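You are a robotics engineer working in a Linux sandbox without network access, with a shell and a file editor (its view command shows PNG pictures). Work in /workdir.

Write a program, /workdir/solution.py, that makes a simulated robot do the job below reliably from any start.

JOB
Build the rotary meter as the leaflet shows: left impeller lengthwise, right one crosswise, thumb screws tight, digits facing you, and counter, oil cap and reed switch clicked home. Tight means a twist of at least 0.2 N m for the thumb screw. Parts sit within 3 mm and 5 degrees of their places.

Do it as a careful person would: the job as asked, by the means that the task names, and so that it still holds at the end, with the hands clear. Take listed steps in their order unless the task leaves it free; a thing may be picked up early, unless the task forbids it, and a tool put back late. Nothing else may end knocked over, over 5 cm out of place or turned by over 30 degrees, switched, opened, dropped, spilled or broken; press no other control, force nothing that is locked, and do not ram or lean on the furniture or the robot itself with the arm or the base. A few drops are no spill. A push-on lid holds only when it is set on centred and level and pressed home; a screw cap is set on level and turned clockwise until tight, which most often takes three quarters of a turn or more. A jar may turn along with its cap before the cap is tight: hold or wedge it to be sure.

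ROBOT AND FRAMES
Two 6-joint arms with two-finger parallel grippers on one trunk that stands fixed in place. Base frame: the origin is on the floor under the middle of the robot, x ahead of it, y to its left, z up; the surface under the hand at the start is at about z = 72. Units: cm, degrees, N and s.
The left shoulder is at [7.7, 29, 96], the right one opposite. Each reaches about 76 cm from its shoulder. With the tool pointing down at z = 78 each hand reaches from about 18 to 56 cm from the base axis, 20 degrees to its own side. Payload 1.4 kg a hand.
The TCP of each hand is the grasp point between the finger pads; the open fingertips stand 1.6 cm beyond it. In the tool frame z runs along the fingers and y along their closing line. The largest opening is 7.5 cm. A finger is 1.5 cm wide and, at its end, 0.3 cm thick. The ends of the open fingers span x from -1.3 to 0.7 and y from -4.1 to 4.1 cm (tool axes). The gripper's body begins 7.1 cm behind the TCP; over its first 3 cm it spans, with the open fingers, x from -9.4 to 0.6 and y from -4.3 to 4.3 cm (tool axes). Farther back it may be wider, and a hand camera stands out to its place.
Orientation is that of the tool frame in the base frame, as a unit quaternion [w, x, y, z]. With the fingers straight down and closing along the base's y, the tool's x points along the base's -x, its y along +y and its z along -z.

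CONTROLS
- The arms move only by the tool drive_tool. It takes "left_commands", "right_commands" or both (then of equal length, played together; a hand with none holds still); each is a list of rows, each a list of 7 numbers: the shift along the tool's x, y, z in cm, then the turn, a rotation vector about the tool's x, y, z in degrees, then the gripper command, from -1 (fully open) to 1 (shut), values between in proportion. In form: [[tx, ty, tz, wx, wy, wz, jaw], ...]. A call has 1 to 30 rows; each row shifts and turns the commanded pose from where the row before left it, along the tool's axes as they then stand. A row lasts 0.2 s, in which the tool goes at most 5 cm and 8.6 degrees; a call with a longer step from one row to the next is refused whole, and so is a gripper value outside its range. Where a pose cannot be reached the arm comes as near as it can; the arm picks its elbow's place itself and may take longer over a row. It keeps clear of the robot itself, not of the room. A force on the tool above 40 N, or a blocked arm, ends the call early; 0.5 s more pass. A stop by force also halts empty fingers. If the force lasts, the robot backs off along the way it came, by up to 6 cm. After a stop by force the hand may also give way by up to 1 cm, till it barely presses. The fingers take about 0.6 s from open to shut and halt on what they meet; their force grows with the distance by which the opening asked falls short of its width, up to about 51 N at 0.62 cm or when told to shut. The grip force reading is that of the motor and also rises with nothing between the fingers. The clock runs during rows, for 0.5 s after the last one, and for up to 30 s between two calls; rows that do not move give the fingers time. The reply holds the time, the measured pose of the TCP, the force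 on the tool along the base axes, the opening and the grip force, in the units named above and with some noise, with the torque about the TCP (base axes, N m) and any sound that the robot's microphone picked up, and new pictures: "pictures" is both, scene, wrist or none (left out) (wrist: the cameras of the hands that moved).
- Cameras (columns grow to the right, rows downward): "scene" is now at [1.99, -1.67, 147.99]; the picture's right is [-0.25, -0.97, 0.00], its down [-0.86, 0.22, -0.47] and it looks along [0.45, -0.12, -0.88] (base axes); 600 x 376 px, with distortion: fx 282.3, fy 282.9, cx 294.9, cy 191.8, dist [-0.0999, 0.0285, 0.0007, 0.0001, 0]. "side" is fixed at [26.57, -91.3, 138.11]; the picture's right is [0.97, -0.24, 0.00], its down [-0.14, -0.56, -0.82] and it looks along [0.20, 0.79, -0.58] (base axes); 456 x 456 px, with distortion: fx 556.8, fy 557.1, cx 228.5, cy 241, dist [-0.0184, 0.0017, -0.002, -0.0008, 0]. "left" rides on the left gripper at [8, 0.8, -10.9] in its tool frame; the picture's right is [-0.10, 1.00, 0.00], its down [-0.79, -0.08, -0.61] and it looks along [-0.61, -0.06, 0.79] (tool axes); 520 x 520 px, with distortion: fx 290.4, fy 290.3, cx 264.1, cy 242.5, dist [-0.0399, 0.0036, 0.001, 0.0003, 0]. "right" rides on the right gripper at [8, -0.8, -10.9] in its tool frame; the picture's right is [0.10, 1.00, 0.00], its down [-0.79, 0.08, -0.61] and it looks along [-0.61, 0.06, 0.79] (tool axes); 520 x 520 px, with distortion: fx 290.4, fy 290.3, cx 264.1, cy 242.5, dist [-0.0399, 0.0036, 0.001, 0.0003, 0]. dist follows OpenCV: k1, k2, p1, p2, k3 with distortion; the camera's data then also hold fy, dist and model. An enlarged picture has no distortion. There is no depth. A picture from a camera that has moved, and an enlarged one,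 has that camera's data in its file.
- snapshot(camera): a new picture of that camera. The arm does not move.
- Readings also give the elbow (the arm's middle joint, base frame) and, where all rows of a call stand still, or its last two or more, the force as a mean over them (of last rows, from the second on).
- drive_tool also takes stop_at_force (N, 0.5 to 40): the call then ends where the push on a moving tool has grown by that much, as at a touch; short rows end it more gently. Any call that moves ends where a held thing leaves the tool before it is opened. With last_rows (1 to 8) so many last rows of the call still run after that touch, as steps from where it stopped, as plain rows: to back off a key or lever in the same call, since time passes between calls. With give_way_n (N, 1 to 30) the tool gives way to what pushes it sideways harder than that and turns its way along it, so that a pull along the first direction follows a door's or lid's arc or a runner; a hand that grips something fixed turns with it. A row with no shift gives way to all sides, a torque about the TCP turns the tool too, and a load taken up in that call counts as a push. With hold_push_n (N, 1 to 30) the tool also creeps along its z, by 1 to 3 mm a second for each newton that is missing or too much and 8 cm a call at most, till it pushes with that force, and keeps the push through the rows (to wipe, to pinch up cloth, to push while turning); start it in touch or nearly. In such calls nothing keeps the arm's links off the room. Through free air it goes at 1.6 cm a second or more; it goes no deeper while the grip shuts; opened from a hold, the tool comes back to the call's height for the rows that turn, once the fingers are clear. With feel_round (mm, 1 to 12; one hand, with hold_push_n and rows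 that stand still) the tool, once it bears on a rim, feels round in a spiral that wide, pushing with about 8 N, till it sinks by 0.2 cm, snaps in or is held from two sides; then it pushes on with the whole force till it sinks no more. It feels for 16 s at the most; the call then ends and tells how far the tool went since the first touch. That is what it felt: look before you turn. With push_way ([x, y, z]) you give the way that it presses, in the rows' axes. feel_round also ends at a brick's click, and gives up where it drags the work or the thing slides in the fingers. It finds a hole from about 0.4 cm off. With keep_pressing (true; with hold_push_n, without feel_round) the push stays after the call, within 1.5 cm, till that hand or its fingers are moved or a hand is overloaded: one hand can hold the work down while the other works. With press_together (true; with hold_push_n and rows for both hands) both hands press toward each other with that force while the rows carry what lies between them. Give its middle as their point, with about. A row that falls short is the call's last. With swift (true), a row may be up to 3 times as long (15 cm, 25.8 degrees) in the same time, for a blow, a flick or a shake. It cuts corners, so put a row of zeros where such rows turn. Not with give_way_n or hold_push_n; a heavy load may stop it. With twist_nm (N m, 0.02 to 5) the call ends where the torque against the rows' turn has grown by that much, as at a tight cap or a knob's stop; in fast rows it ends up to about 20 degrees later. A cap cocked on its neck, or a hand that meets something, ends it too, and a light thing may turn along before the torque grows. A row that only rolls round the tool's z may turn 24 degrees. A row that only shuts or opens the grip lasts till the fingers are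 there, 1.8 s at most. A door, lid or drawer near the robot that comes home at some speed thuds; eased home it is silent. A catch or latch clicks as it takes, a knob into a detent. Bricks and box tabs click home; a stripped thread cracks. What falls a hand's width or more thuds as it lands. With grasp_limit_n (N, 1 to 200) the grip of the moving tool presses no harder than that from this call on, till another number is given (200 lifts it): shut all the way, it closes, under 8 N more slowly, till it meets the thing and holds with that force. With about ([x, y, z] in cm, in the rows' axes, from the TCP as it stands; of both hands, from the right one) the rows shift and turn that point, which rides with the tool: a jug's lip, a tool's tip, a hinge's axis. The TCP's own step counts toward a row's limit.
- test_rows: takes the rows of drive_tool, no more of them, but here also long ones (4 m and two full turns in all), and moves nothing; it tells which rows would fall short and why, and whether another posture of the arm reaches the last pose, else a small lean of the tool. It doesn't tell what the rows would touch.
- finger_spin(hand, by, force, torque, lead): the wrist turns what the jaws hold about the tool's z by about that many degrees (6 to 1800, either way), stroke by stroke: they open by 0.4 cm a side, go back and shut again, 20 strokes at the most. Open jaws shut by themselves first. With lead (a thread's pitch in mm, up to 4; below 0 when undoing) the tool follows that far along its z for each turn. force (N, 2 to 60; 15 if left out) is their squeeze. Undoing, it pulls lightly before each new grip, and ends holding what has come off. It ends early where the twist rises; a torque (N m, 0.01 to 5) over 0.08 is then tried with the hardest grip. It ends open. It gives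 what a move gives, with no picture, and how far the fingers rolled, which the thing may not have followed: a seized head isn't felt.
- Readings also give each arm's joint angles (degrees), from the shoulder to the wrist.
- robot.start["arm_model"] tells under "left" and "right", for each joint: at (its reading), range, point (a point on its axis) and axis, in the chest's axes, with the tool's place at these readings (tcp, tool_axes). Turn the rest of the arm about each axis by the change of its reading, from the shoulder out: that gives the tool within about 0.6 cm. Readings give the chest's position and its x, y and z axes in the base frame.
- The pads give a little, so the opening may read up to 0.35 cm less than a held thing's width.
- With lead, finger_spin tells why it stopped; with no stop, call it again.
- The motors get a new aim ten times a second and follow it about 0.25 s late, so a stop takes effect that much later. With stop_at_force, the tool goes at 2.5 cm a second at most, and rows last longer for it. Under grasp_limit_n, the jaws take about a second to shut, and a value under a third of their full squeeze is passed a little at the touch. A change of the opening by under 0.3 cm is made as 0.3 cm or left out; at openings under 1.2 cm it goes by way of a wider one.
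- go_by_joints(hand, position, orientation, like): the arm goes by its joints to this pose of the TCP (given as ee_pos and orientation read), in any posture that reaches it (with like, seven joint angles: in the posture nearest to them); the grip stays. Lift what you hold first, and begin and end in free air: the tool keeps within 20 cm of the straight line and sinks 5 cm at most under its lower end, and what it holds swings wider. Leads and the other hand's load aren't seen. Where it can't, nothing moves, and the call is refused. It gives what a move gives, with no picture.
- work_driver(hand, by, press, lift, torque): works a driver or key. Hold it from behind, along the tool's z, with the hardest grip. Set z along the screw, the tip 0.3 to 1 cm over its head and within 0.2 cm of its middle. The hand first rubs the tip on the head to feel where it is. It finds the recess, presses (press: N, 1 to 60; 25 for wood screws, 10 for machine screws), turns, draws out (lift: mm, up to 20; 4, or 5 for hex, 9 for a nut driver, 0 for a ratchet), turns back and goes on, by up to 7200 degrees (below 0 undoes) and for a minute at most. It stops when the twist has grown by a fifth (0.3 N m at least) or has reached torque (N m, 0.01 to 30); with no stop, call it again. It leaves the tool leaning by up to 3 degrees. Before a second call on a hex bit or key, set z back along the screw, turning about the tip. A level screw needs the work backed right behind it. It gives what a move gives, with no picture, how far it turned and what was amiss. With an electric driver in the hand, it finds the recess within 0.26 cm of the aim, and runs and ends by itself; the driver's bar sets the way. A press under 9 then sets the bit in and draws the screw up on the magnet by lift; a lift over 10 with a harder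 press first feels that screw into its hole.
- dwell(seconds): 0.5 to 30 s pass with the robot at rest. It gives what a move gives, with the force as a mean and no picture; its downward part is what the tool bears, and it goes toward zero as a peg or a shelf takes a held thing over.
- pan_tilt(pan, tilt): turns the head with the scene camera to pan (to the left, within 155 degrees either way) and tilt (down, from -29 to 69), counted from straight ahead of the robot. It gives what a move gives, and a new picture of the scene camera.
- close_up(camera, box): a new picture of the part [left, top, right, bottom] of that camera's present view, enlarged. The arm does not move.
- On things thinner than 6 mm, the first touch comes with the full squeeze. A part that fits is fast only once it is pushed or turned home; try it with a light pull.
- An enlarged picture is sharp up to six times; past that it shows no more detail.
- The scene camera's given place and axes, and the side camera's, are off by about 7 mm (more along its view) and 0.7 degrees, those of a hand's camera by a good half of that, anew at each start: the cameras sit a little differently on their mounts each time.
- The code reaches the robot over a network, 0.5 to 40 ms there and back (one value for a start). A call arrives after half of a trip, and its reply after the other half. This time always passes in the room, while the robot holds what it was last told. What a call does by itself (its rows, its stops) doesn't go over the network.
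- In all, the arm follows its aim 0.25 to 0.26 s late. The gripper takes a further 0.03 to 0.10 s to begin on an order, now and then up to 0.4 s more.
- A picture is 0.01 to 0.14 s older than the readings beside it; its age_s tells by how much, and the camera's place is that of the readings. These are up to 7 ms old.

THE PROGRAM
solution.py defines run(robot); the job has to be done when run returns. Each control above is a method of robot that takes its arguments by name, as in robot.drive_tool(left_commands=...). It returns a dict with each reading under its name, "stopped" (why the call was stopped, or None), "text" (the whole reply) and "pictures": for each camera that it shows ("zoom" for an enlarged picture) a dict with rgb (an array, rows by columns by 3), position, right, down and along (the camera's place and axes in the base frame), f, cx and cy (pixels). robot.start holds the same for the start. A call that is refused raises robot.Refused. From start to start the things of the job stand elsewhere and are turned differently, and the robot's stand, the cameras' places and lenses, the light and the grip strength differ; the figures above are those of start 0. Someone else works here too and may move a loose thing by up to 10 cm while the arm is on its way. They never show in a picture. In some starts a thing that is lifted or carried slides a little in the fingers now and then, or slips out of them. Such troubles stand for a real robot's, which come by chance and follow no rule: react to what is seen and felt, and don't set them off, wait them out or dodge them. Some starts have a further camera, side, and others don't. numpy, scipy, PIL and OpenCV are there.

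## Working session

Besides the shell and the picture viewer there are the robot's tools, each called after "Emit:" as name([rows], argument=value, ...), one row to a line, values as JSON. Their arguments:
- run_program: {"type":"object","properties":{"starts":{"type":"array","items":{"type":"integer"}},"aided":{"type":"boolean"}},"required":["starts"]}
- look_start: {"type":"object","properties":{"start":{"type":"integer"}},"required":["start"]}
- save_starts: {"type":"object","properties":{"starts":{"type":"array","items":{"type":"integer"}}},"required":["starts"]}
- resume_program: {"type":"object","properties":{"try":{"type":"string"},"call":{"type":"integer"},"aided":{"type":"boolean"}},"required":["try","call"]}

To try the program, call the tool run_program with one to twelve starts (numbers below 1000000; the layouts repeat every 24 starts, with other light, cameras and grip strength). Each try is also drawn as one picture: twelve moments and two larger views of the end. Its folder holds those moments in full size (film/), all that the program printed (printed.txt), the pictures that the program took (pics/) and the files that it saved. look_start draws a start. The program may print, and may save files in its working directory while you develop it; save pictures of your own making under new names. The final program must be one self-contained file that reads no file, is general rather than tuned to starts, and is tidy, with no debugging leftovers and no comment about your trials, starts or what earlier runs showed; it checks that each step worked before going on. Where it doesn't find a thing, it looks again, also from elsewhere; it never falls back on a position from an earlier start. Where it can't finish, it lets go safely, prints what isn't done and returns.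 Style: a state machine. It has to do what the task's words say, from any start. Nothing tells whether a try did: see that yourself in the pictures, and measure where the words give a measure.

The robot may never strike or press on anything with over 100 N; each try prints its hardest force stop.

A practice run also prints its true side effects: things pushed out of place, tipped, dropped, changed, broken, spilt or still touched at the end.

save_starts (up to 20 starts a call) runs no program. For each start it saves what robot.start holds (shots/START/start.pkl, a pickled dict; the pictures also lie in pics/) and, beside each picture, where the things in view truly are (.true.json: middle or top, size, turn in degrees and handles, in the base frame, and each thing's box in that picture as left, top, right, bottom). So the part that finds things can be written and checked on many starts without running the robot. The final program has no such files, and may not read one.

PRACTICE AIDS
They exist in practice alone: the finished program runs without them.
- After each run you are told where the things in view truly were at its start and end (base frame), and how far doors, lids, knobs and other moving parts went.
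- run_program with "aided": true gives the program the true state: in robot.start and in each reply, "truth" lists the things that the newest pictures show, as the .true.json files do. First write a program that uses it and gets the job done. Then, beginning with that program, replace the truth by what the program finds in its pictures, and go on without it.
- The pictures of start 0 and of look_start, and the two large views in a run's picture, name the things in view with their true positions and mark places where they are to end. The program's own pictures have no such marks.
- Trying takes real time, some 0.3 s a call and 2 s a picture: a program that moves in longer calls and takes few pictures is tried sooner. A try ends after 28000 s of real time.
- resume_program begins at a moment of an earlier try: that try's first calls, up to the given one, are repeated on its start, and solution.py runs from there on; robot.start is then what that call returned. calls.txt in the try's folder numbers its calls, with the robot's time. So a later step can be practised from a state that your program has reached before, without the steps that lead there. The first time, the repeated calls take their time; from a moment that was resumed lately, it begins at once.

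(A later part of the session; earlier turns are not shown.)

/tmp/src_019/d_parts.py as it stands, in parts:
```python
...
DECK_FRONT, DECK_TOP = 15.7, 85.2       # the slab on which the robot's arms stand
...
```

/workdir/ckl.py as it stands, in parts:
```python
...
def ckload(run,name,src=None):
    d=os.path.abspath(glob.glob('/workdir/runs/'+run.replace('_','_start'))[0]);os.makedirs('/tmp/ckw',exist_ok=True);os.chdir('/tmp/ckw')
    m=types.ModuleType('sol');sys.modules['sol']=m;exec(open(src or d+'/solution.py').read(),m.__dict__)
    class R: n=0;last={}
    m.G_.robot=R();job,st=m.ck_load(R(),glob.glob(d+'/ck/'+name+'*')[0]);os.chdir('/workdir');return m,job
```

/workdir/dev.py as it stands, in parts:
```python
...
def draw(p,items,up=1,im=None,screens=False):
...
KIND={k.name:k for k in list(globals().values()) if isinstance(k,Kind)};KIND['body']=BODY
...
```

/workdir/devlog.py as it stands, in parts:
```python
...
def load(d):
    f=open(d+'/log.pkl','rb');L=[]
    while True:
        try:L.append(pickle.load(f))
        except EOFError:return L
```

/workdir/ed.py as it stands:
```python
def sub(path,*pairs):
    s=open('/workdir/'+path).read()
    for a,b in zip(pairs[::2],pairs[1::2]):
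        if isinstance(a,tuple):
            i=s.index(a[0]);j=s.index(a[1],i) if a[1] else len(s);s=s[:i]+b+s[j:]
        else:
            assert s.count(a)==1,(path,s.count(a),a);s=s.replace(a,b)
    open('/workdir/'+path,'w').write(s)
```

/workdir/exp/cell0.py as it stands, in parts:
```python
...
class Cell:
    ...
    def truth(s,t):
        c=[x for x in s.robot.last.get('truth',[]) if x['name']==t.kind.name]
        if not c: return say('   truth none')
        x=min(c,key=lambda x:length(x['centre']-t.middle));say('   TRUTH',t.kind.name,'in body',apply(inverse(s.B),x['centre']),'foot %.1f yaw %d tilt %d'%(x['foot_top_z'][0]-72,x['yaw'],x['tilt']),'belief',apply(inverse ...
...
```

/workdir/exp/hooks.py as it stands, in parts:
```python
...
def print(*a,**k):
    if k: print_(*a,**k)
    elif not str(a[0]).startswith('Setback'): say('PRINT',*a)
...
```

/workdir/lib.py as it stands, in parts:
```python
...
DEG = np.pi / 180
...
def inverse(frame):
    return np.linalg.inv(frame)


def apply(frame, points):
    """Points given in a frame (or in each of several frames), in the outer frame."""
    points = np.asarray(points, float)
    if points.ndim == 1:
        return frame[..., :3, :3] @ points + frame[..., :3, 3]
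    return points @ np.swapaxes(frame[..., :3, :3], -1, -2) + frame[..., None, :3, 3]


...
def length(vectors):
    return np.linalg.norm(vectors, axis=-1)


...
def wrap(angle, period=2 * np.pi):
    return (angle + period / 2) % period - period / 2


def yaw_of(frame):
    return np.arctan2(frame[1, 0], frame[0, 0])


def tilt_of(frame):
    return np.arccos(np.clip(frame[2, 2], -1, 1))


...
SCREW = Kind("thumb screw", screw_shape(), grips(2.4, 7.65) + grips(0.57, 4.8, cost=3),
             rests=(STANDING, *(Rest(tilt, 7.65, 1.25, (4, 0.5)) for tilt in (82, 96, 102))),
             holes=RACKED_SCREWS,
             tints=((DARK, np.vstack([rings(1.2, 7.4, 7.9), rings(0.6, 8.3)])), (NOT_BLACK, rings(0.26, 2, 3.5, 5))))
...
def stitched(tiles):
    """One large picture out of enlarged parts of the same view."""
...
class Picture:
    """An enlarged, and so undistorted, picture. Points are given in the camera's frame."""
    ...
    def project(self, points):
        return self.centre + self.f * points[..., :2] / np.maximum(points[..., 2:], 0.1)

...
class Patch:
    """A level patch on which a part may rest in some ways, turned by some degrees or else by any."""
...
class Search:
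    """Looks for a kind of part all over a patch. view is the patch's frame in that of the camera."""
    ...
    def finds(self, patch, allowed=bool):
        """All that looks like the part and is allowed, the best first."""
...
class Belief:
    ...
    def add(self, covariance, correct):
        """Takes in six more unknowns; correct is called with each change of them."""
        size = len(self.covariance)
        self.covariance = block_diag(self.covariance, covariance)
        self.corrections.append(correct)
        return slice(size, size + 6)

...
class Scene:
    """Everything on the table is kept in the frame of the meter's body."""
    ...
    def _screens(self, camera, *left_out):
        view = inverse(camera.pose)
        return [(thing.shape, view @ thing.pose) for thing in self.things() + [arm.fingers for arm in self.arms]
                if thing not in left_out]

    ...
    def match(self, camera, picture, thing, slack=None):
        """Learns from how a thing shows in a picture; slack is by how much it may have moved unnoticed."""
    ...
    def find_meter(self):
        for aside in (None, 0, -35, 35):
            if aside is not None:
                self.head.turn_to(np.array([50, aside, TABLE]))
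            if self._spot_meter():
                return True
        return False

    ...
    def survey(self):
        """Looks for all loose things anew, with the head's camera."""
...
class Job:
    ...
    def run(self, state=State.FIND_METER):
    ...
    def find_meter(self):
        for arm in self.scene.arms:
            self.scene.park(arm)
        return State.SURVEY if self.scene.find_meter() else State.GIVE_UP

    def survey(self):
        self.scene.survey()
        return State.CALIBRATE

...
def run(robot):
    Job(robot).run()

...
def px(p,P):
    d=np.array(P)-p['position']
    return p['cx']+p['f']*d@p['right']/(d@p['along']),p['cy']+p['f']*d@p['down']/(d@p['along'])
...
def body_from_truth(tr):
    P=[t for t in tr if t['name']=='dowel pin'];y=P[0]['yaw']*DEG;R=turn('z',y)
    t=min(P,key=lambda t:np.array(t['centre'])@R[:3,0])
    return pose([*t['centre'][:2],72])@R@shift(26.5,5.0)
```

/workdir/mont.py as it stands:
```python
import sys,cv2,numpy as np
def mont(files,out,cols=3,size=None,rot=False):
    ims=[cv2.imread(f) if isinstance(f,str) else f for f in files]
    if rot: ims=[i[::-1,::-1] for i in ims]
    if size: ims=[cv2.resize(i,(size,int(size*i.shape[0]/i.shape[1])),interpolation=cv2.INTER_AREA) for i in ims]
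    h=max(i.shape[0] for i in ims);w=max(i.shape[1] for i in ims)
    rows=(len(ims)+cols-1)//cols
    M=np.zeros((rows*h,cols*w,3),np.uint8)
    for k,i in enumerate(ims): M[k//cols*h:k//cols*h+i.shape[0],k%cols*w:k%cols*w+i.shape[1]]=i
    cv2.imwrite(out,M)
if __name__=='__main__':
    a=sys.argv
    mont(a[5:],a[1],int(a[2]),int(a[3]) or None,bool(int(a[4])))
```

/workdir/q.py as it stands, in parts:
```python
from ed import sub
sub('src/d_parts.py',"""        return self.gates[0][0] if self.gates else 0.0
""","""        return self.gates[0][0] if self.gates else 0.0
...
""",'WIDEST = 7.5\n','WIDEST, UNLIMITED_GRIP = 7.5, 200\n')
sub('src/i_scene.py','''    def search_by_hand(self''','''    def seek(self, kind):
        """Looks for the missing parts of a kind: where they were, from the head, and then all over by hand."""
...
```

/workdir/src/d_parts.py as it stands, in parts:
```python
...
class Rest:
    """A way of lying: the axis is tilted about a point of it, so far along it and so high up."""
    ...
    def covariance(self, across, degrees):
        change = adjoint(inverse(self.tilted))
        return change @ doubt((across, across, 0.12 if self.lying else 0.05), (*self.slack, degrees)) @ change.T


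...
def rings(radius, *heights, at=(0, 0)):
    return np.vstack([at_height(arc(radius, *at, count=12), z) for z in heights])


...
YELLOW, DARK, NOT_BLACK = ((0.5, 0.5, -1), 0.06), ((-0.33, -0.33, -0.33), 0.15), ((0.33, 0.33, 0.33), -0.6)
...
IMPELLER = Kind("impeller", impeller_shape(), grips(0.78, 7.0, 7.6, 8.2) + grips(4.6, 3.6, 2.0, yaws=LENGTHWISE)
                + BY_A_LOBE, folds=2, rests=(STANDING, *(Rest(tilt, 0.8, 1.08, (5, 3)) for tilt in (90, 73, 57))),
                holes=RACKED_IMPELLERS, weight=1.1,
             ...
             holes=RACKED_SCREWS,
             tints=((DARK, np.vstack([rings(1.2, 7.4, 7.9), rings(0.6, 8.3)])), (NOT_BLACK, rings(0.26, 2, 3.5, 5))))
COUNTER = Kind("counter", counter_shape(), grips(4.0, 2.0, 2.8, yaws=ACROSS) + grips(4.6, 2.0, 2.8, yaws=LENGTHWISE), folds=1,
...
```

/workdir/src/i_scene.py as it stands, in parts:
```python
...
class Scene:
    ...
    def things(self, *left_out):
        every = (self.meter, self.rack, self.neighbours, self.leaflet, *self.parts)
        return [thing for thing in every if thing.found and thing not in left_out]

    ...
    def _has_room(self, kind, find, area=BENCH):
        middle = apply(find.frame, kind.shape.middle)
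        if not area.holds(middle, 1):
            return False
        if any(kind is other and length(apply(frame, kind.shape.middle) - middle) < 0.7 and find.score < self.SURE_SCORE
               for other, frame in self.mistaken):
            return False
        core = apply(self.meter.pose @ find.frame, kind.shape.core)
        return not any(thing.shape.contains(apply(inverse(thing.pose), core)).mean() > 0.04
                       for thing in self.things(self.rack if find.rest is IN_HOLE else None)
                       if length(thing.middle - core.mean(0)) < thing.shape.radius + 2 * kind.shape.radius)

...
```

```bash
cd /workdir && cat dev.py fnd.py replay.py devlog.py; cat src/f_belief.py | sed -n '75,156p'
```

```text
import sys;sys.path.insert(0,'/workdir')
from lib import *
import json,glob,pickle,time
from devlog import load
from mont import mont
np.set_printoptions(precision=2,suppress=True,linewidth=200)
def pic(path):
    d=json.load(open(path[:-4]+'.json'));d['rgb']=cv2.imread(path)[...,::-1]
    if 'dist' in d:
        K=np.array([[d['f'],0,d['cx']],[0,d['fy'],d['cy']],[0,0,1]]);K2=K.copy();K2[1,1]=d['f']
        d['rgb']=cv2.undistort(d['rgb'],K,np.array(d['dist']),None,K2)
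    p=Picture(d);p.path=path;return p
def zooms(d):
    L=[l for l in load(d) if l[1]=='close_up'];F=sorted(glob.glob(d+'/pics/*zoom.png'),key=lambda f:int(f.split('/')[-1].split('_')[0]))
    return list(zip(L,F))
def draw(p,items,up=1,im=None,screens=False):
    if im is None: im=cv2.resize(p.rgb[...,::-1].astype(np.uint8),None,fx=up,fy=up,interpolation=cv2.INTER_CUBIC)
    for k,(sh,T) in enumerate(items):
        P,D=sh.visible_edges(inverse(T)[:3,3])
        if screens:
            for s2,T2 in items:
                if T2 is not T and len(P): P=P[~s2.hides(inverse(T2)[:3,3],apply(inverse(T2)@T,P),0.0)]
        for u,v in (p.project(apply(T,P))+.5)*up-.5:
            if abs(u)+abs(v)<1e4: cv2.circle(im,(int(u*16),int(v*16)),14,[(255,0,255),(0,255,0),(0,0,255),(255,255,0)][k%4],-1,cv2.LINE_AA,4)
    return im
def rectify(p,T,z,x0,x1,y0,y1,s=60):
    X,Y=np.meshgrid(np.arange(x0,x1,1/s),np.arange(y1,y0,-1/s))
    g=p.project(apply(T,np.stack([X,Y,X*0+z],-1).reshape(-1,3))).reshape(*X.shape,2).astype(np.float32)
    im=cv2.remap(p.rgb[...,::-1].astype(np.uint8),g,None,cv2.INTER_CUBIC)
    for x in range(int(np.ceil(x0)),int(x1)+1):
        for y in range(int(np.ceil(y0)),int(y1)+1):
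            c=(int(round((x-x0)*s)),int(round((y1-y)*s)));cv2.drawMarker(im,c,(0,0,255) if x%5==0 and y%5==0 else (255,120,0),cv2.MARKER_CROSS,11 if x==0 and y==0 else 4)
    return im
def cov(*s): s=np.array(s,float);s[3:]*=DEG;return np.diag(s**2)
def fit_geometry(make,params,free,views,iters=6,spreads=(4,3,2,1.5,1.2,1.2),prior=None,fix_pose=False):
    """views: list of [picture, frame, screens]; numeric shape derivatives via nearest edge points"""
    from scipy.spatial import cKDTree
    for it in range(iters):
        sh=make(**params);alts=[make(**{**params,k:params[k]+0.01}) for k in free];n=len(free)
        H=np.eye(n)*4;g=np.zeros(n);store=[];sp=spreads[min(it,len(spreads)-1)];res=[]
        for v in views:
            p,T=v[:2];eye=inverse(T)[:3,3];P,D=sh.visible_edges(eye);ok=p.holds(p.project(apply(T,P)))
            for s2,T2 in v[2]: ok&=~s2.hides(inverse(T2)[:3,3],apply(inverse(T2)@T,P),0.1)
            P,D=P[ok],D[ok];px_,nr=p.outline(T,P,D);m,c=p.nearest_edges(px_,nr,sp*1.3);J=p.sensitivity(T,P,nr);G=np.zeros((len(P),n))
            for k,a in enumerate(alts):
                if len(a.edges)==len(sh.edges): A=a.edges[cKDTree(sh.edges[:,0]).query(P)[1],0]
                else:
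                    A,DA=a.facing_edges(eye);i=cKDTree(np.c_[A,DA*.3]).query(np.c_[P,D*.3])[1];t=unit(D+DA[i]);A=A[i]-t*((A[i]-P)*t).sum(1)[:,None]
                G[:,k]=(np.clip((A-P)/0.01,-2,2)*J[:,:3]).sum(1)
            w=c/(1+(m/sp)**2)**2;Hp=J.T@(w[:,None]*J)+np.eye(6)*1e-1;gp=J.T@(w*m)
            if len(v)>3: Hp=Hp+v[4];gp=gp-v[4]@step_of(inverse(v[3])@T)
            if fix_pose: Hp=Hp+1e12*np.eye(6)
            X=G.T@(w[:,None]*J);Hi=np.linalg.inv(Hp)
            H+=G.T@(w[:,None]*G)-X@Hi@X.T;g+=G.T@(w*m)-X@Hi@gp;store.append((Hi,gp,X));res.append((c*np.exp(-.5*m**2)).mean())
        d=np.linalg.solve(H,g)
        for k,x in zip(free,d):params[k]+=x
        for v,(Hi,gp,X) in zip(views,store): v[1]=v[1]@nudge(Hi@(gp-X.T@d))
    sd=np.sqrt(np.diag(np.linalg.inv(H)))
    print('match %.2f'%np.mean(res),', '.join('%s=%.3f'%(k,params[k])+('?' if s>0.02 else '') for k,s in zip(free,sd)))
    return params
def raw(path):
    d=json.load(open(path[:-4]+'.json'));d['rgb']=cv2.imread(path)[...,::-1];return d
def survey(s):
    d=sorted(glob.glob(f'runs/009_start{s}')+glob.glob(f'runs/XXX_start{s}'))[0]
    Z=zooms(d);p=Picture(stitched([raw(f) for l,f in Z[1:7]]));tr={}
    for l in load(d):
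        for t in l[3].get('truth',[]): tr.setdefault((t['name'],round(t['centre'][0]),round(t['centre'][1])),t)
    p.truth=list(tr.values());p.B=body_from_truth(p.truth);p.Z=Z;p.dir=d
    return p
def moves(d,h):
    L=load(d);st=L[0][3];k=Linkage(st,h);T=read_tool(st,h);q0=k.joints(T);a0=q0;out=[]
    for n,name,kw,r,dt in L[1:]:
        if name=='go_by_joints' and kw['hand']==h: T=pose(kw['position'],Rotation.from_quat(np.roll(kw['orientation'],-1)).as_matrix());A=[k.joints(T)]
        elif name!='drive_tool' or h+'_commands' not in kw: continue
        else:
            A=[]
            for row in kw[h+'_commands']: T=T@nudge(np.array(row[:6])*[1,1,1,DEG,DEG,DEG]);A.append(k.joints(T))
        if r['stopped']: T=read_tool(r,h)
        q=k.joints(read_tool(r,h));out.append(dict(n=n,A=np.array(A)/DEG,a0=a0/DEG,q0=q0/DEG,q=q/DEG,kw=kw,r=r,name=name,k=k));q0=q;a0=A[-1]
    return out
def fits(d):
    f=open(d+'/fits.pkl','rb');L=[]
    while True:
        try:L.append(pickle.load(f))
        except EOFError:return L
KIND={k.name:k for k in list(globals().values()) if isinstance(k,Kind)};KIND['body']=BODY
@functools.cache
def zoomfiles(d): return {l[0]:f for l,f in zooms(d)}
def screens_of(f): return [(fingers_shape(w) if n=='fingers' else KIND[n].shape,T) for n,T,w in f['scr']]
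def views(ds,name,least=.3,cam=None):
    return [[pic(zoomfiles(d)[f['n']]),f['frame'],screens_of(f)] for d in ds for f in fits(d) if f['name']==name and f['match']>least]
def overlay(p,shape,T,scr,im=None,col=(255,0,255)):
    if im is None: im=np.ascontiguousarray(p.rgb[...,::-1].astype(np.uint8))
    P,D=shape.visible_edges(inverse(T)[:3,3])
    for s2,T2 in scr:
        if len(P):P=P[~s2.hides(inverse(T2)[:3,3],apply(inverse(T2)@T,P),0.04)]
    for u,v in p.project(apply(T,P)):
        if abs(u)+abs(v)<1e4: cv2.circle(im,(int(u*16),int(v*16)),12,col,-1,cv2.LINE_AA,4)
    return im
def show(d,ns,cols=4,size=None):
    F=fits(d);ims=[]
    for n in ns:
        p=pic(zoomfiles(d)[n]);im=np.ascontiguousarray(p.rgb[...,::-1].astype(np.uint8))
        for k,f in enumerate([f for f in F if f['n']==n]): overlay(p,fingers_shape(f['w']) if f['name']=='fingers' else KIND[f['name']].shape,f['frame'],screens_of(f),im,[(255,0,255),(0,255,0),(0,0,255),(255,255,0)][k%4])
        if im.shape[0]==im.shape[1]: im=np.ascontiguousarray(im[::-1,::-1])
        cv2.putText(im,str(n),(5,22),0,.7,(0,0,255),2);ims.append(im)
    mont(ims,'/tmp/m.png',min(cols,len(ims)),size)
@functools.cache
def surveyed(s):
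    p=survey(s);f=Fit(p,BODY.shape,inverse(p.stated)@p.B,doubt(1,(.4,.4,1)));p.T=f.frame;p.m=f.match;return p
def tpose(t,k):
    return pose(t['centre'])@turn('z',t['yaw']*DEG)@shift(z=-k.shape.middle[2])
import sys,re,glob,numpy as np
for d in sorted(glob.glob('runs/%s_start*'%sys.argv[1]),key=lambda d:int(d.split('start')[1])):
    o=[]
    for l in open(d+'/out.txt'):
        m=re.match(r'FOUND (.*) ([\d.]+) TRUE \[(.*?)\] foot \S+ yaw (\S+) tilt (\S+) belief \[(.*?)\] yaw (\S+) tilt (\S+)',l)
        if m:
            e=np.linalg.norm(np.array(m[3].split(),float)-np.array(m[6].split(),float));et=float(m[5])-float(m[8]);ey=(float(m[4])-float(m[7])+180)%360-180 if m[1] in('gear cover','head plate','counter') else 0
            if e>.5 or abs(et)>4 or abs(ey)>4 or float(m[2])<3: o.append('%s %s e%.1f t%d y%d'%(m[1],m[2],e,et,ey))
        elif l.startswith('FOUND') or 'REJ' in l or l.startswith('MISSING') and '[] leaflet True' not in l: o.append(l.strip()[:70])
    print(d[5:],o)
# ./py replay.py 017_0 N : replays the run's own solution offline up to call N, writing checkpoints to /workdir/rep/017_0/ck
import sys,glob,os,json,cv2,numpy as np
sys.path.insert(0,'/workdir')
from devlog import load
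class Stop(BaseException): pass
class Fake:
    class Refused(Exception): pass
    def __init__(s,d,N,first=0):
        s.L=load(d);s.N=N;s.i=first;s.start=s.L[0][3]
        for k,v in s.start['pictures'].items(): v['rgb']=np.zeros({'scene':(376,600,3),'side':(456,456,3)}.get(k,(520,520,3)),np.uint8)
        Z=[l[0] for l in s.L if l[1]=='close_up'];F=sorted(glob.glob(d+'/pics/*zoom.png'),key=lambda f:int(f.split('/')[-1].split('_')[0]));s.Z=dict(zip(Z,F))
    def __getattr__(s,name):
        def g(**kw):
            s.i+=1
            if s.i>s.N: raise Stop
            l=s.L[s.i];assert l[1]==name,(s.i,l[1],name)
            r=dict(l[3])
            if name=='close_up': r['pictures']={'zoom':dict(r['pictures']['zoom'],rgb=cv2.imread(s.Z[l[0]])[...,::-1])}
            return r
        return g
if __name__=='__main__':
    d=os.path.abspath(glob.glob('runs/'+sys.argv[1].replace('_','_start'))[0]);o='/workdir/rep/'+sys.argv[1];os.makedirs(o,exist_ok=True);os.chdir(o)
    src=open(d+'/solution.py').read()
    if 'ck_save' not in src: src+='\n'+open('/workdir/exp/ck.py').read()
    import types;m=types.ModuleType('sol');sys.modules['sol']=m;exec(src,m.__dict__)
    try: m.run(Fake(d,int(sys.argv[2])))
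    except Stop: print('stopped')
import pickle,time
class Log:
    def __init__(s,robot):
        s._r=robot;s.start=robot.start;s.Refused=robot.Refused;s._f=open('log.pkl','wb');s.n=0;s._dump('start',{},robot.start,0)
    def _dump(s,name,kw,r,dt):
        r=dict(r);r['pictures']={k:{a:b for a,b in v.items() if a!='rgb'} for k,v in (r.get('pictures') or {}).items()}
        pickle.dump((s.n,name,kw,r,dt),s._f);s._f.flush()
    def __getattr__(s,name):
        f=getattr(s._r,name)
        def g(**kw):
            t=time.time();s.n+=1;r=f(**kw);s._dump(name,kw,r,time.time()-t);s.last=r;return r
        return g
def load(d):
    f=open(d+'/log.pkl','rb');L=[]
    while True:
        try:L.append(pickle.load(f))
        except EOFError:return L

    def hand_to(self, parent):
        """Changes the parent, and keeps the pose and all that is known about it."""
        change = np.eye(len(self.belief.covariance))
        change[self.slot] = self.jacobian_from(parent)
        self.belief.covariance = change @ self.belief.covariance @ change.T
        self.frame, self.parent = (inverse(parent.pose) @ self.pose if parent else self.pose), parent


class Thing(Node):
    def __init__(self, belief, kind):
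        super().__init__(belief, np.eye(4), doubt(1, 1))
        self.kind, self.shape = kind, kind.shape
        self.found = False
        self.built = None           # the place at which it sits
        self.doubtful = False       # it lies flat, and has been seen from afar only

    @property
    def middle(self):
        return apply(self.pose, self.shape.middle)

    @property
    def corners(self):
        return apply(self.pose, self.shape.corners)


class Camera(Node):
    SHARPEST = 6.0

    def __init__(self, robot, name, belief, frame, covariance, parent):
        super().__init__(belief, frame, covariance, parent)
        data = robot.start["pictures"][name]
        self.robot, self.name = robot, name
        self.size = np.array(data["rgb"].shape[1::-1], float)
        self.lens = np.array([[data["f"], 0, data["cx"]], [0, data.get("fy", data["f"]), data["cy"]], [0, 0, 1]])
        self.distortion = np.array(data.get("dist", np.zeros(5)), float)

    def pixels(self, points):
        """Where points of the base frame lie in the camera's full view."""
        seen = apply(inverse(self.pose), points)
        seen[:, 2] = np.maximum(seen[:, 2], length(seen[:, :2]) / 1.6)
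        return cv2.projectPoints(seen, np.zeros(3), np.zeros(3), self.lens, self.distortion)[0][:, 0]

    def enlarged(self, middle, zoom):
        half = self.size / 2 / np.clip(zoom, 1.02, self.SHARPEST)
        middle = np.clip(middle, half + 0.5, self.size - 1.5 - half)
        box = np.r_[middle - half, middle + half].tolist()
        return self.robot.close_up(camera=self.name, box=box)["pictures"]["zoom"]

    def picture_of(self, points, margin):
        """An enlarged picture that just holds some points, with a margin in cm."""
        pixels = np.clip(self.pixels(points), 0, self.size)
        border = margin * self.lens[0, 0] / length(points.mean(0) - self.pose[:3, 3])
        zoom = (self.size / (np.ptp(pixels, axis=0) + 2 * border)).min()
        return Picture(self.enlarged((pixels.min(0) + pixels.max(0)) / 2, zoom))

    def mosaic_of(self, points, zoom):
        """A picture of some points that is put together from enlarged ones."""
        pixels = np.clip(self.pixels(points), 0, self.size)
        stride = 0.93 * self.size / zoom
        counts = np.maximum(np.ceil(np.ptp(pixels, axis=0) / stride), 1)
        grid = itertools.product(*(np.arange(count) - (count - 1) / 2 for count in counts))
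        middle = (pixels.min(0) + pixels.max(0)) / 2
        return Picture(stitched([self.enlarged(middle + stride * place, zoom) for place in grid]))


class Head:
    def __init__(self, robot, belief):
        self.robot, self.belief = robot, belief
        self.pose = stated_camera(robot.start["pictures"]["scene"])
        self.camera = Camera(robot, "scene", belief, np.eye(4), doubt((0.5, 0.5, 0.9), 0.5), self)

    def jacobian(self):
        return np.zeros((6, len(self.belief.covariance)))

    def turn_to(self, point):
        x, y, z = point - self.pose[:3, 3]
        reply = self.robot.pan_tilt(pan=float(np.arctan2(y, x) / DEG),
                                    tilt=float(min(np.arctan2(-z, np.hypot(x, y)) / DEG, 68)))
        self.pose = stated_camera(reply["pictures"]["scene"])
```

```bash
cd /workdir && ls runs | tr '\n' ' '; cat > sv.py <<'E'
# ./py sv.py RUN_S ... : survey with the current code on logged pictures
from dev import *
import lib
class Fake:
    class Refused(Exception): pass
    def __init__(s,d):
        f=open(d+'/log.pkl','rb');s.L=[]
        try:
            for i in range(30): s.L.append(pickle.load(f))
        except EOFError: pass
        s.start=s.L[0][3];s.c=collections.Counter();s.truth={}
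        for k,v in s.start['pictures'].items(): v['rgb']=np.zeros({'scene':(376,600,3),'side':(456,456,3)}.get(k,(520,520,3)),np.uint8)
        s.F=sorted(glob.glob(d+'/pics/*zoom.png'),key=lambda f:int(f.split('/')[-1].split('_')[0]))
        for l in s.L:
            for t in l[3].get('truth',[]):
                if t['name'] in KIND and not any(o['name']==t['name'] and length(np.subtract(o['centre'],t['centre']))<1 for o in s.truth.values()): s.truth[len(s.truth)]=t
    def __getattr__(s,name):
        def g(**kw):
            L=[l for l in s.L if l[1]==name];r=dict(L[s.c[name]][3])
            if name=='close_up': r['pictures']={'zoom':dict(r['pictures']['zoom'],rgb=cv2.imread(s.F[s.c[name]])[...,::-1])}
            s.c[name]+=1;return r
        return g
def scene_of(run):
    d=glob.glob('/workdir/runs/'+run.replace('_','_start'))[0];r=Fake(d);s=Scene(r);s.park=lambda a:None
    for a in s.arms: a.q=a.aim=a.parking
    s.find_meter();r.B=body_from_truth([t for l in r.L for t in l[3].get('truth',[])])
    i=[l[0] for l in r.L if l[1]=='pan_tilt'][0]+2;n=0
    while i+n<len(r.L) and r.L[i+n][1]=='close_up': n+=1
    s.pic=Picture(stitched([r.close_up()['pictures']['zoom'] for _ in range(n)]));s.head.camera.mosaic_of=lambda *a:s.pic
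    s.true=[(t['name'],apply(inverse(r.B),t['centre']),t['tilt'],t['yaw']-yaw_of(r.B)/DEG) for t in r.truth.values()]
    return s
def test(run):
    s=scene_of(run);sc={};old=s._take_in
    def ti(c,k,f):
        old(c,k,f)
        for p in s.parts:
            if p.found: sc.setdefault(p,f.score)
    s._take_in=ti;t0=time.process_time();s.survey();o=[];used=set()
    for p in s.parts:
        if not p.found: continue
        m=apply(p.frame,p.shape.middle);c=[(length(t[1]-m),i) for i,t in enumerate(s.true) if t[0]==p.kind.name]
        e,i=min(c,default=(9,-1));et=tilt_of(p.frame)/DEG-s.true[i][2];ey=wrap(yaw_of(p.frame)/DEG-s.true[i][3],360) if p.kind.folds==1 else 0
        if e<1.2: used.add(i)
        if e>.6 or abs(et)>5 or abs(ey)>5: o.append('%s %s %.1f %s e%.1f t%d y%d'%('FALSE' if e>1.2 else 'off',p.kind.name,sc[p],m.round(),e,et,ey))
        elif sc[p]<3.5: o.append('weak %s %.1f'%(p.kind.name,sc[p]))
    o+=['MISSED %s %s t%d'%(t[0],t[1].round(1),t[2]) for i,t in enumerate(s.true) if i not in used]
    print(run,'%.0fs'%(time.process_time()-t0),'; '.join(o),flush=True)
if __name__=='__main__':
    for r in sys.argv[1:]: test(r)
E
./py sv.py 023_36 023_32 & ./py sv.py $(ls runs | grep -E "01[56]_start(19|12)" | sed 's/start//'); wait
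```

```text
007_start0 008_start0 008_start12 008_start5 009_start0 009_start1 009_start10 009_start11 009_start2 009_start3 009_start4 009_start5 009_start6 009_start7 009_start8 009_start9 010_start0 011_start0 012_start0 012_start1 013_start0 013_start21 014_start0 015_start12 016_start13 016_start14 016_start15 016_start16 016_start17 016_start18 016_start19 016_start20 016_start21 016_start22 016_start23 017_start0 017_start21 017_start5 017_start7 018_start0 019_start2 019_start5 019_start7 019_start9 020_start2 021_start2 022_start24 022_start29 022_start31 022_start33 023_start25 023_start26 023_start27 023_start30 023_start32 023_start34 023_start36 023_start38 024_start30 015_12 51s FALSE thumb screw 4.2 [-31. -21.   2.] e21.7 t3 y0; FALSE thumb screw 4.0 [-12.   4.   2.] e6.9 t10 y0; MISSED thumb screw [-29.6   0.4   1.8] t99; MISSED thumb screw [-11.2  -3.3   0.8] t83
023_36 53s FALSE thumb screw 3.3 [-8. -6.  1.] e3.7 t1 y0; FALSE thumb screw 3.0 [-31. -19.   2.] e19.8 t7 y0; MISSED thumb screw [-29.6   0.4   1.8] t99; MISSED thumb screw [-11.2  -3.3   0.8] t83
016_19 42s MISSED magnet coupling [-1.9  6.9  0.6] t0
023_32 58s FALSE thumb screw 1.9 [ 30. -21.   2.] e49.1 t4 y0; MISSED thumb screw [-12.6   3.4   1.8] t99
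```

```bash
cd /workdir && cat > sv2.py <<'E'
from sv import *
ims=[]
for run,name in(('023_36','thumb screw'),('015_12','thumb screw'),('023_32','thumb screw'),('016_19','magnet coupling')):
    s=scene_of(run);cam=s.head.camera;s.match(cam,s.pic,s.meter);view=inverse(cam.pose)@s.meter.pose;k=KIND[name]
    for t in s.true:
        if t[0]!=name or (k is SCREW and t[2]<20): continue
        S=Search(s.pic,view,k,s._screens(cam));tin=S._tinted;S._tinted=lambda f:1;S._shows_enough=lambda f:True
        F=S.finds(Patch((*t[1][:2],0),(1,1),k.rests))
        u,v=s.pic.project(apply(view,t[1])).astype(int);im=s.pic.rgb[...,::-1].astype(np.uint8).copy()
        ims.append(cv2.resize(im[v-90:v+90,u-90:u+90],None,fx=2.2,fy=2.2,interpolation=cv2.INTER_CUBIC))
        for f in F[:2]:
            T=view@f.frame;tt=k.tints;sh=[]
            for c,P in tt:
                k.tints=((c,P),);px=s.pic.project(apply(T,P)).round().astype(int);sh.append((round(tin(T),2),np.percentile((s.pic.tone[px[:,1],px[:,0]]-s.pic.brightness)@c[0],(20,50,80)).round(2)))
            k.tints=tt
            print(run,t[1],t[2],'%.1f'%f.score,apply(f.frame,k.shape.middle),tilt_of(f.frame)//DEG,sh)
mont(ims,'/tmp/m.png',3,None)
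E
./py sv2.py
```

```text
023_36 [-29.6   0.4   1.8] 99 6.6 [-29.74   0.4    1.74] 98.0 [(np.float64(0.0), array([1.13, 1.23, 1.38])), (1.0, array([-0.2 , -0.02,  0.07]))]
023_36 [-29.6   0.4   1.8] 99 6.4 [-29.73   0.38   1.77] 98.0 [(np.float64(0.0), array([1.13, 1.23, 1.38])), (1.0, array([-0.2 , -0.02,  0.07]))]
023_36 [-11.2  -3.3   0.8] 83 5.9 [-11.13  -3.68   1.73] 98.0 [(np.float64(0.0), array([0.63, 0.86, 1.24])), (1.0, array([-0.44,  0.04,  0.2 ]))]
023_36 [-11.2  -3.3   0.8] 83 5.8 [-11.12  -3.71   1.81] 99.0 [(np.float64(0.0), array([0.63, 0.86, 1.24])), (1.0, array([-0.44,  0.04,  0.22]))]
015_12 [-29.6   0.4   1.8] 99 6.5 [-29.68   0.37   1.73] 98.0 [(np.float64(0.0), array([1.01, 1.16, 1.3 ])), (np.float64(0.95), array([-0.15, -0.04,  0.11]))]
015_12 [-29.6   0.4   1.8] 99 6.4 [-29.67   0.34   1.78] 98.0 [(np.float64(0.0), array([1.01, 1.19, 1.3 ])), (np.float64(0.95), array([-0.15, -0.04,  0.11]))]
015_12 [-11.2  -3.3   0.8] 83 5.0 [-11.24  -3.32   0.79] 82.0 [(np.float64(0.0), array([0.59, 0.77, 1.19])), (1.0, array([-0.37,  0.03,  0.24]))]
015_12 [-11.2  -3.3   0.8] 83 4.7 [-11.37  -3.26   0.71] 81.0 [(np.float64(0.0), array([0.53, 0.84, 1.11])), (np.float64(0.95), array([-0.5 ,  0.07,  0.3 ]))]
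023_32 [-12.6   3.4   1.8] 99 4.9 [-12.79   3.16   2.01] 102.0 [(np.float64(0.0), array([0.7 , 1.  , 1.32])), (1.0, array([-0.29,  0.06,  0.19]))]
023_32 [-12.6   3.4   1.8] 99 4.8 [-11.72   3.83   1.92] 100.0 [(np.float64(0.0), array([0.16, 0.17, 0.64])), (np.float64(0.86), array([-0.48,  0.05,  0.2 ]))]
016_19 [-1.9  6.9  0.6] 0 2.5 [-1.88  6.88  0.6 ] 0.0 [(np.float64(0.43), array([0.02, 0.08, 0.28]))]
```

View /tmp/m.png

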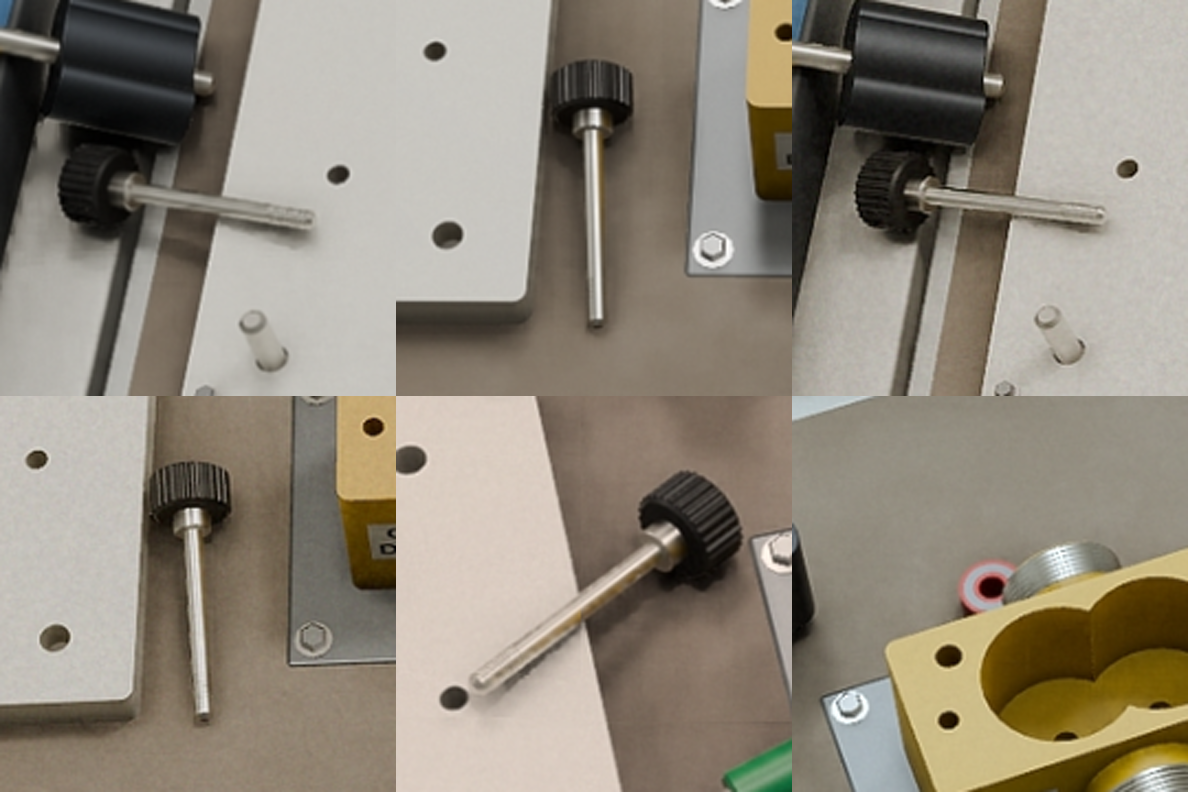

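```bash
cd /workdir && python3 - <<'E'
from ed import sub
sub('src/d_parts.py','[rings(1.2, 7.4, 7.9), rings(0.6, 8.3)])), (NOT_BLACK, rings(0.26, 2, 3.5, 5))))','[rings(1.25, 7.4, 7.9), rings(0.6, 8.3)])), (NOT_BLACK, rings(0.28, 2, 3.5, 5))))',
'Rest(tilt, 0.8, 1.08, (5, 3)) for tilt','Rest(tilt, 0.8, 1.1 * np.sin(tilt * DEG), (5, 3)) for tilt',
'0.12 if self.lying else 0.05','0.05')
sub('src/i_scene.py','''        core = apply(self.meter.pose @ find.frame, kind.shape.core)
''','''        core = apply(self.meter.pose @ find.frame, kind.shape.core)
        if core[:, 0].min() < DECK_FRONT + 4:
            return False
''')
E
python3 build.py; cat > sv2.py <<'E'
from sv import *
ims=[]
for run in('016_14','023_25'):
    s=scene_of(run);s._search=lambda *a:None;s.survey();cam=s.head.camera
    im=draw(s.pic,[(t.shape,inverse(cam.pose)@t.pose) for t in s.things()])
    for t in (s.leaflet,s.neighbours):
        for u,v in s.pic.project(apply(inverse(cam.pose)@t.pose,t.shape.skin)): cv2.circle(im,(int(u),int(v)),1,(0,0,255),-1)
    print(im.shape);ims.append(cv2.resize(im[:620],(1500,560)))
cv2.imwrite('/tmp/m.png',np.vstack(ims))
E
./py sv2.py; cat src/c_shape.py | sed -n '25,133p'
```

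```text
(1063, 1699, 3)
(1403, 1714, 3)
    run = np.r_[0, np.cumsum(length(legs))]
    count = max(16 if closed else 1, round(run[-1] / spacing))
    marks = (np.arange(count) + 0.5) * run[-1] / count
    leg = np.searchsorted(run, marks) - 1
    return line[leg] + unit(legs[leg]) * (marks - run[leg])[:, None], unit(legs[leg])


class Shape:
    def __init__(self, spacing=0.2):
        self.spacing = spacing
        self.edges = np.zeros((0, 4, 3))    # point, direction, normals of the two faces that meet there
        self.sharp = np.zeros(0, bool)      # the other edges show only where they are the outline
        self.solids = []                    # the bounding planes of each convex piece
        self.corners = np.zeros((0, 3))
        self.skin = np.zeros((0, 3))
        self.core = np.zeros((0, 3))        # points well inside
        self.middle, self.radius = np.zeros(3), 0.0

    def _add_edges(self, points, directions, first, second, sharp=True):
        rows = np.stack(np.broadcast_arrays(points, directions, first, second), 1)
        self.edges = np.vstack([self.edges, rows])
        self.sharp = np.r_[self.sharp, np.full(len(rows), sharp)]

    def solid(self, corners):
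        hull = ConvexHull(corners)
        self.solids.append(np.unique(hull.equations.round(4), axis=0))
        corners = hull.points[hull.vertices]
        self.corners = np.vstack([self.corners, corners])
        self.core = np.vstack([self.core, 0.7 * corners + 0.3 * corners.mean(0)])
        self.middle = (self.corners.min(0) + self.corners.max(0)) / 2
        self.radius = length(self.corners - self.middle).max()
        return self

    def block(self, outline, bottom, top, frame=np.eye(4)):
        """A convex prism that takes up room but has no edges to match."""
        rim = along(outline, 2 * self.spacing)[0]
        levels = np.linspace(bottom, top, 2 + int((top - bottom) / (4 * self.spacing)))
        middle = rim.mean(0)
        rings = 1 + int(length(rim - middle).min() / (4 * self.spacing))
        lid = [at_height(middle + (rim[::2] - middle) * k / rings, top) for k in range(1, rings)]
        self.skin = np.vstack([self.skin, apply(frame, np.vstack([at_height(rim, z) for z in levels] + lid))])
        return self.solid(apply(frame, np.vstack([at_height(outline[::2], z) for z in (bottom, top)])))

    def wall(self, outline, bottom, top, frame=np.eye(4), rims=(True, True)):
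        """The edges of a prism: its lower and upper rim and the lines along its side."""
        def outward(directions):
            return np.cross(directions, UP) @ frame[:3, :3].T

        for z, facing, wanted in zip((bottom, top), (-1, 1), rims):
            if wanted:
                points, directions = along(at_height(outline, z), self.spacing)
                self._add_edges(apply(frame, points), directions @ frame[:3, :3].T,
                                outward(directions), facing * frame[:3, 2])
        sides = outward(unit(at_height(np.roll(outline, -1, 0) - outline, 0)))
        heights = along([[bottom], [top]], self.spacing, closed=False)[0][:, 0]
        for z in heights:
            self._add_edges(apply(frame, at_height(outline, z)), frame[:3, 2],
                            sides, np.roll(sides, 1, 0), sharp=False)
        return self

    def prism(self, outline, bottom, top, frame=np.eye(4), rims=(True, True)):
        return self.block(outline, bottom, top, frame).wall(outline, bottom, top, frame, rims)

    def mark(self, outline, z, frame=np.eye(4), facing=1):
        """A closed line on a flat face: the rim of a hole, or a change of colour."""
        points, directions = along(apply(frame, at_height(outline, z)), self.spacing)
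        self._add_edges(points, directions, facing * frame[:3, 2], facing * frame[:3, 2])
        return self

    def loft(self, sections):
        """A solid through a row of cross-sections, of which only the outline is matched."""
        for k, (near, far) in enumerate(zip(sections, sections[1:])):
            self.solid(np.vstack([near, far]))
            faces = unit(np.cross(np.roll(near, -1, 0) - near, far - near))
            faces *= np.sign(((near - near.mean(0)) * faces).sum(1))[:, None]
            for i, face in enumerate(faces):
                self._add_edges(*along([near[i], far[i]], self.spacing, False), face, faces[i - 1], False)
                if k == 0:
                    end = unit(near.mean(0) - far.mean(0)) * [0, 0, 1]
                    self._add_edges(*along([near[i - 1], near[i]], self.spacing / 2, False), faces[i - 1], end, False)
        return self

    def facing_edges(self, eye):
        """Points and directions of the edges that are turned towards an eye."""
        first, second = np.einsum("nkj,nj->kn", self.edges[:, 2:], unit(eye - self.edges[:, 0])) > 0
        shown = np.where(self.sharp, first | second, first != second)
        return self.edges[shown, 0], self.edges[shown, 1]

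    def hides(self, eye, points, grown):
        """Which points lie in or behind this shape, grown by a margin, as seen from an eye."""
        hidden = np.zeros(len(points), bool)
        for planes in self.solids:
            outside = planes[:, :3] @ eye + planes[:, 3] - grown
            slope = (points - eye) @ planes[:, :3].T
            cut = -outside / np.where(abs(slope) < 1e-9, 1e-9, slope)
            enters = np.where(slope <= -1e-9, cut, 0).max(1, initial=0)
            leaves = np.where(slope > -1e-9, cut, 1).min(1, initial=1)
            hidden |= enters < leaves
        return hidden

    def contains(self, points):
        return np.any([(points @ planes[:, :3].T + planes[:, 3]).max(1) < -0.06 for planes in self.solids], 0)

    def visible_edges(self, eye):
        points, directions = self.facing_edges(eye)
        shown = ~self.hides(eye, points, -0.03)
        return points[shown], directions[shown]
```

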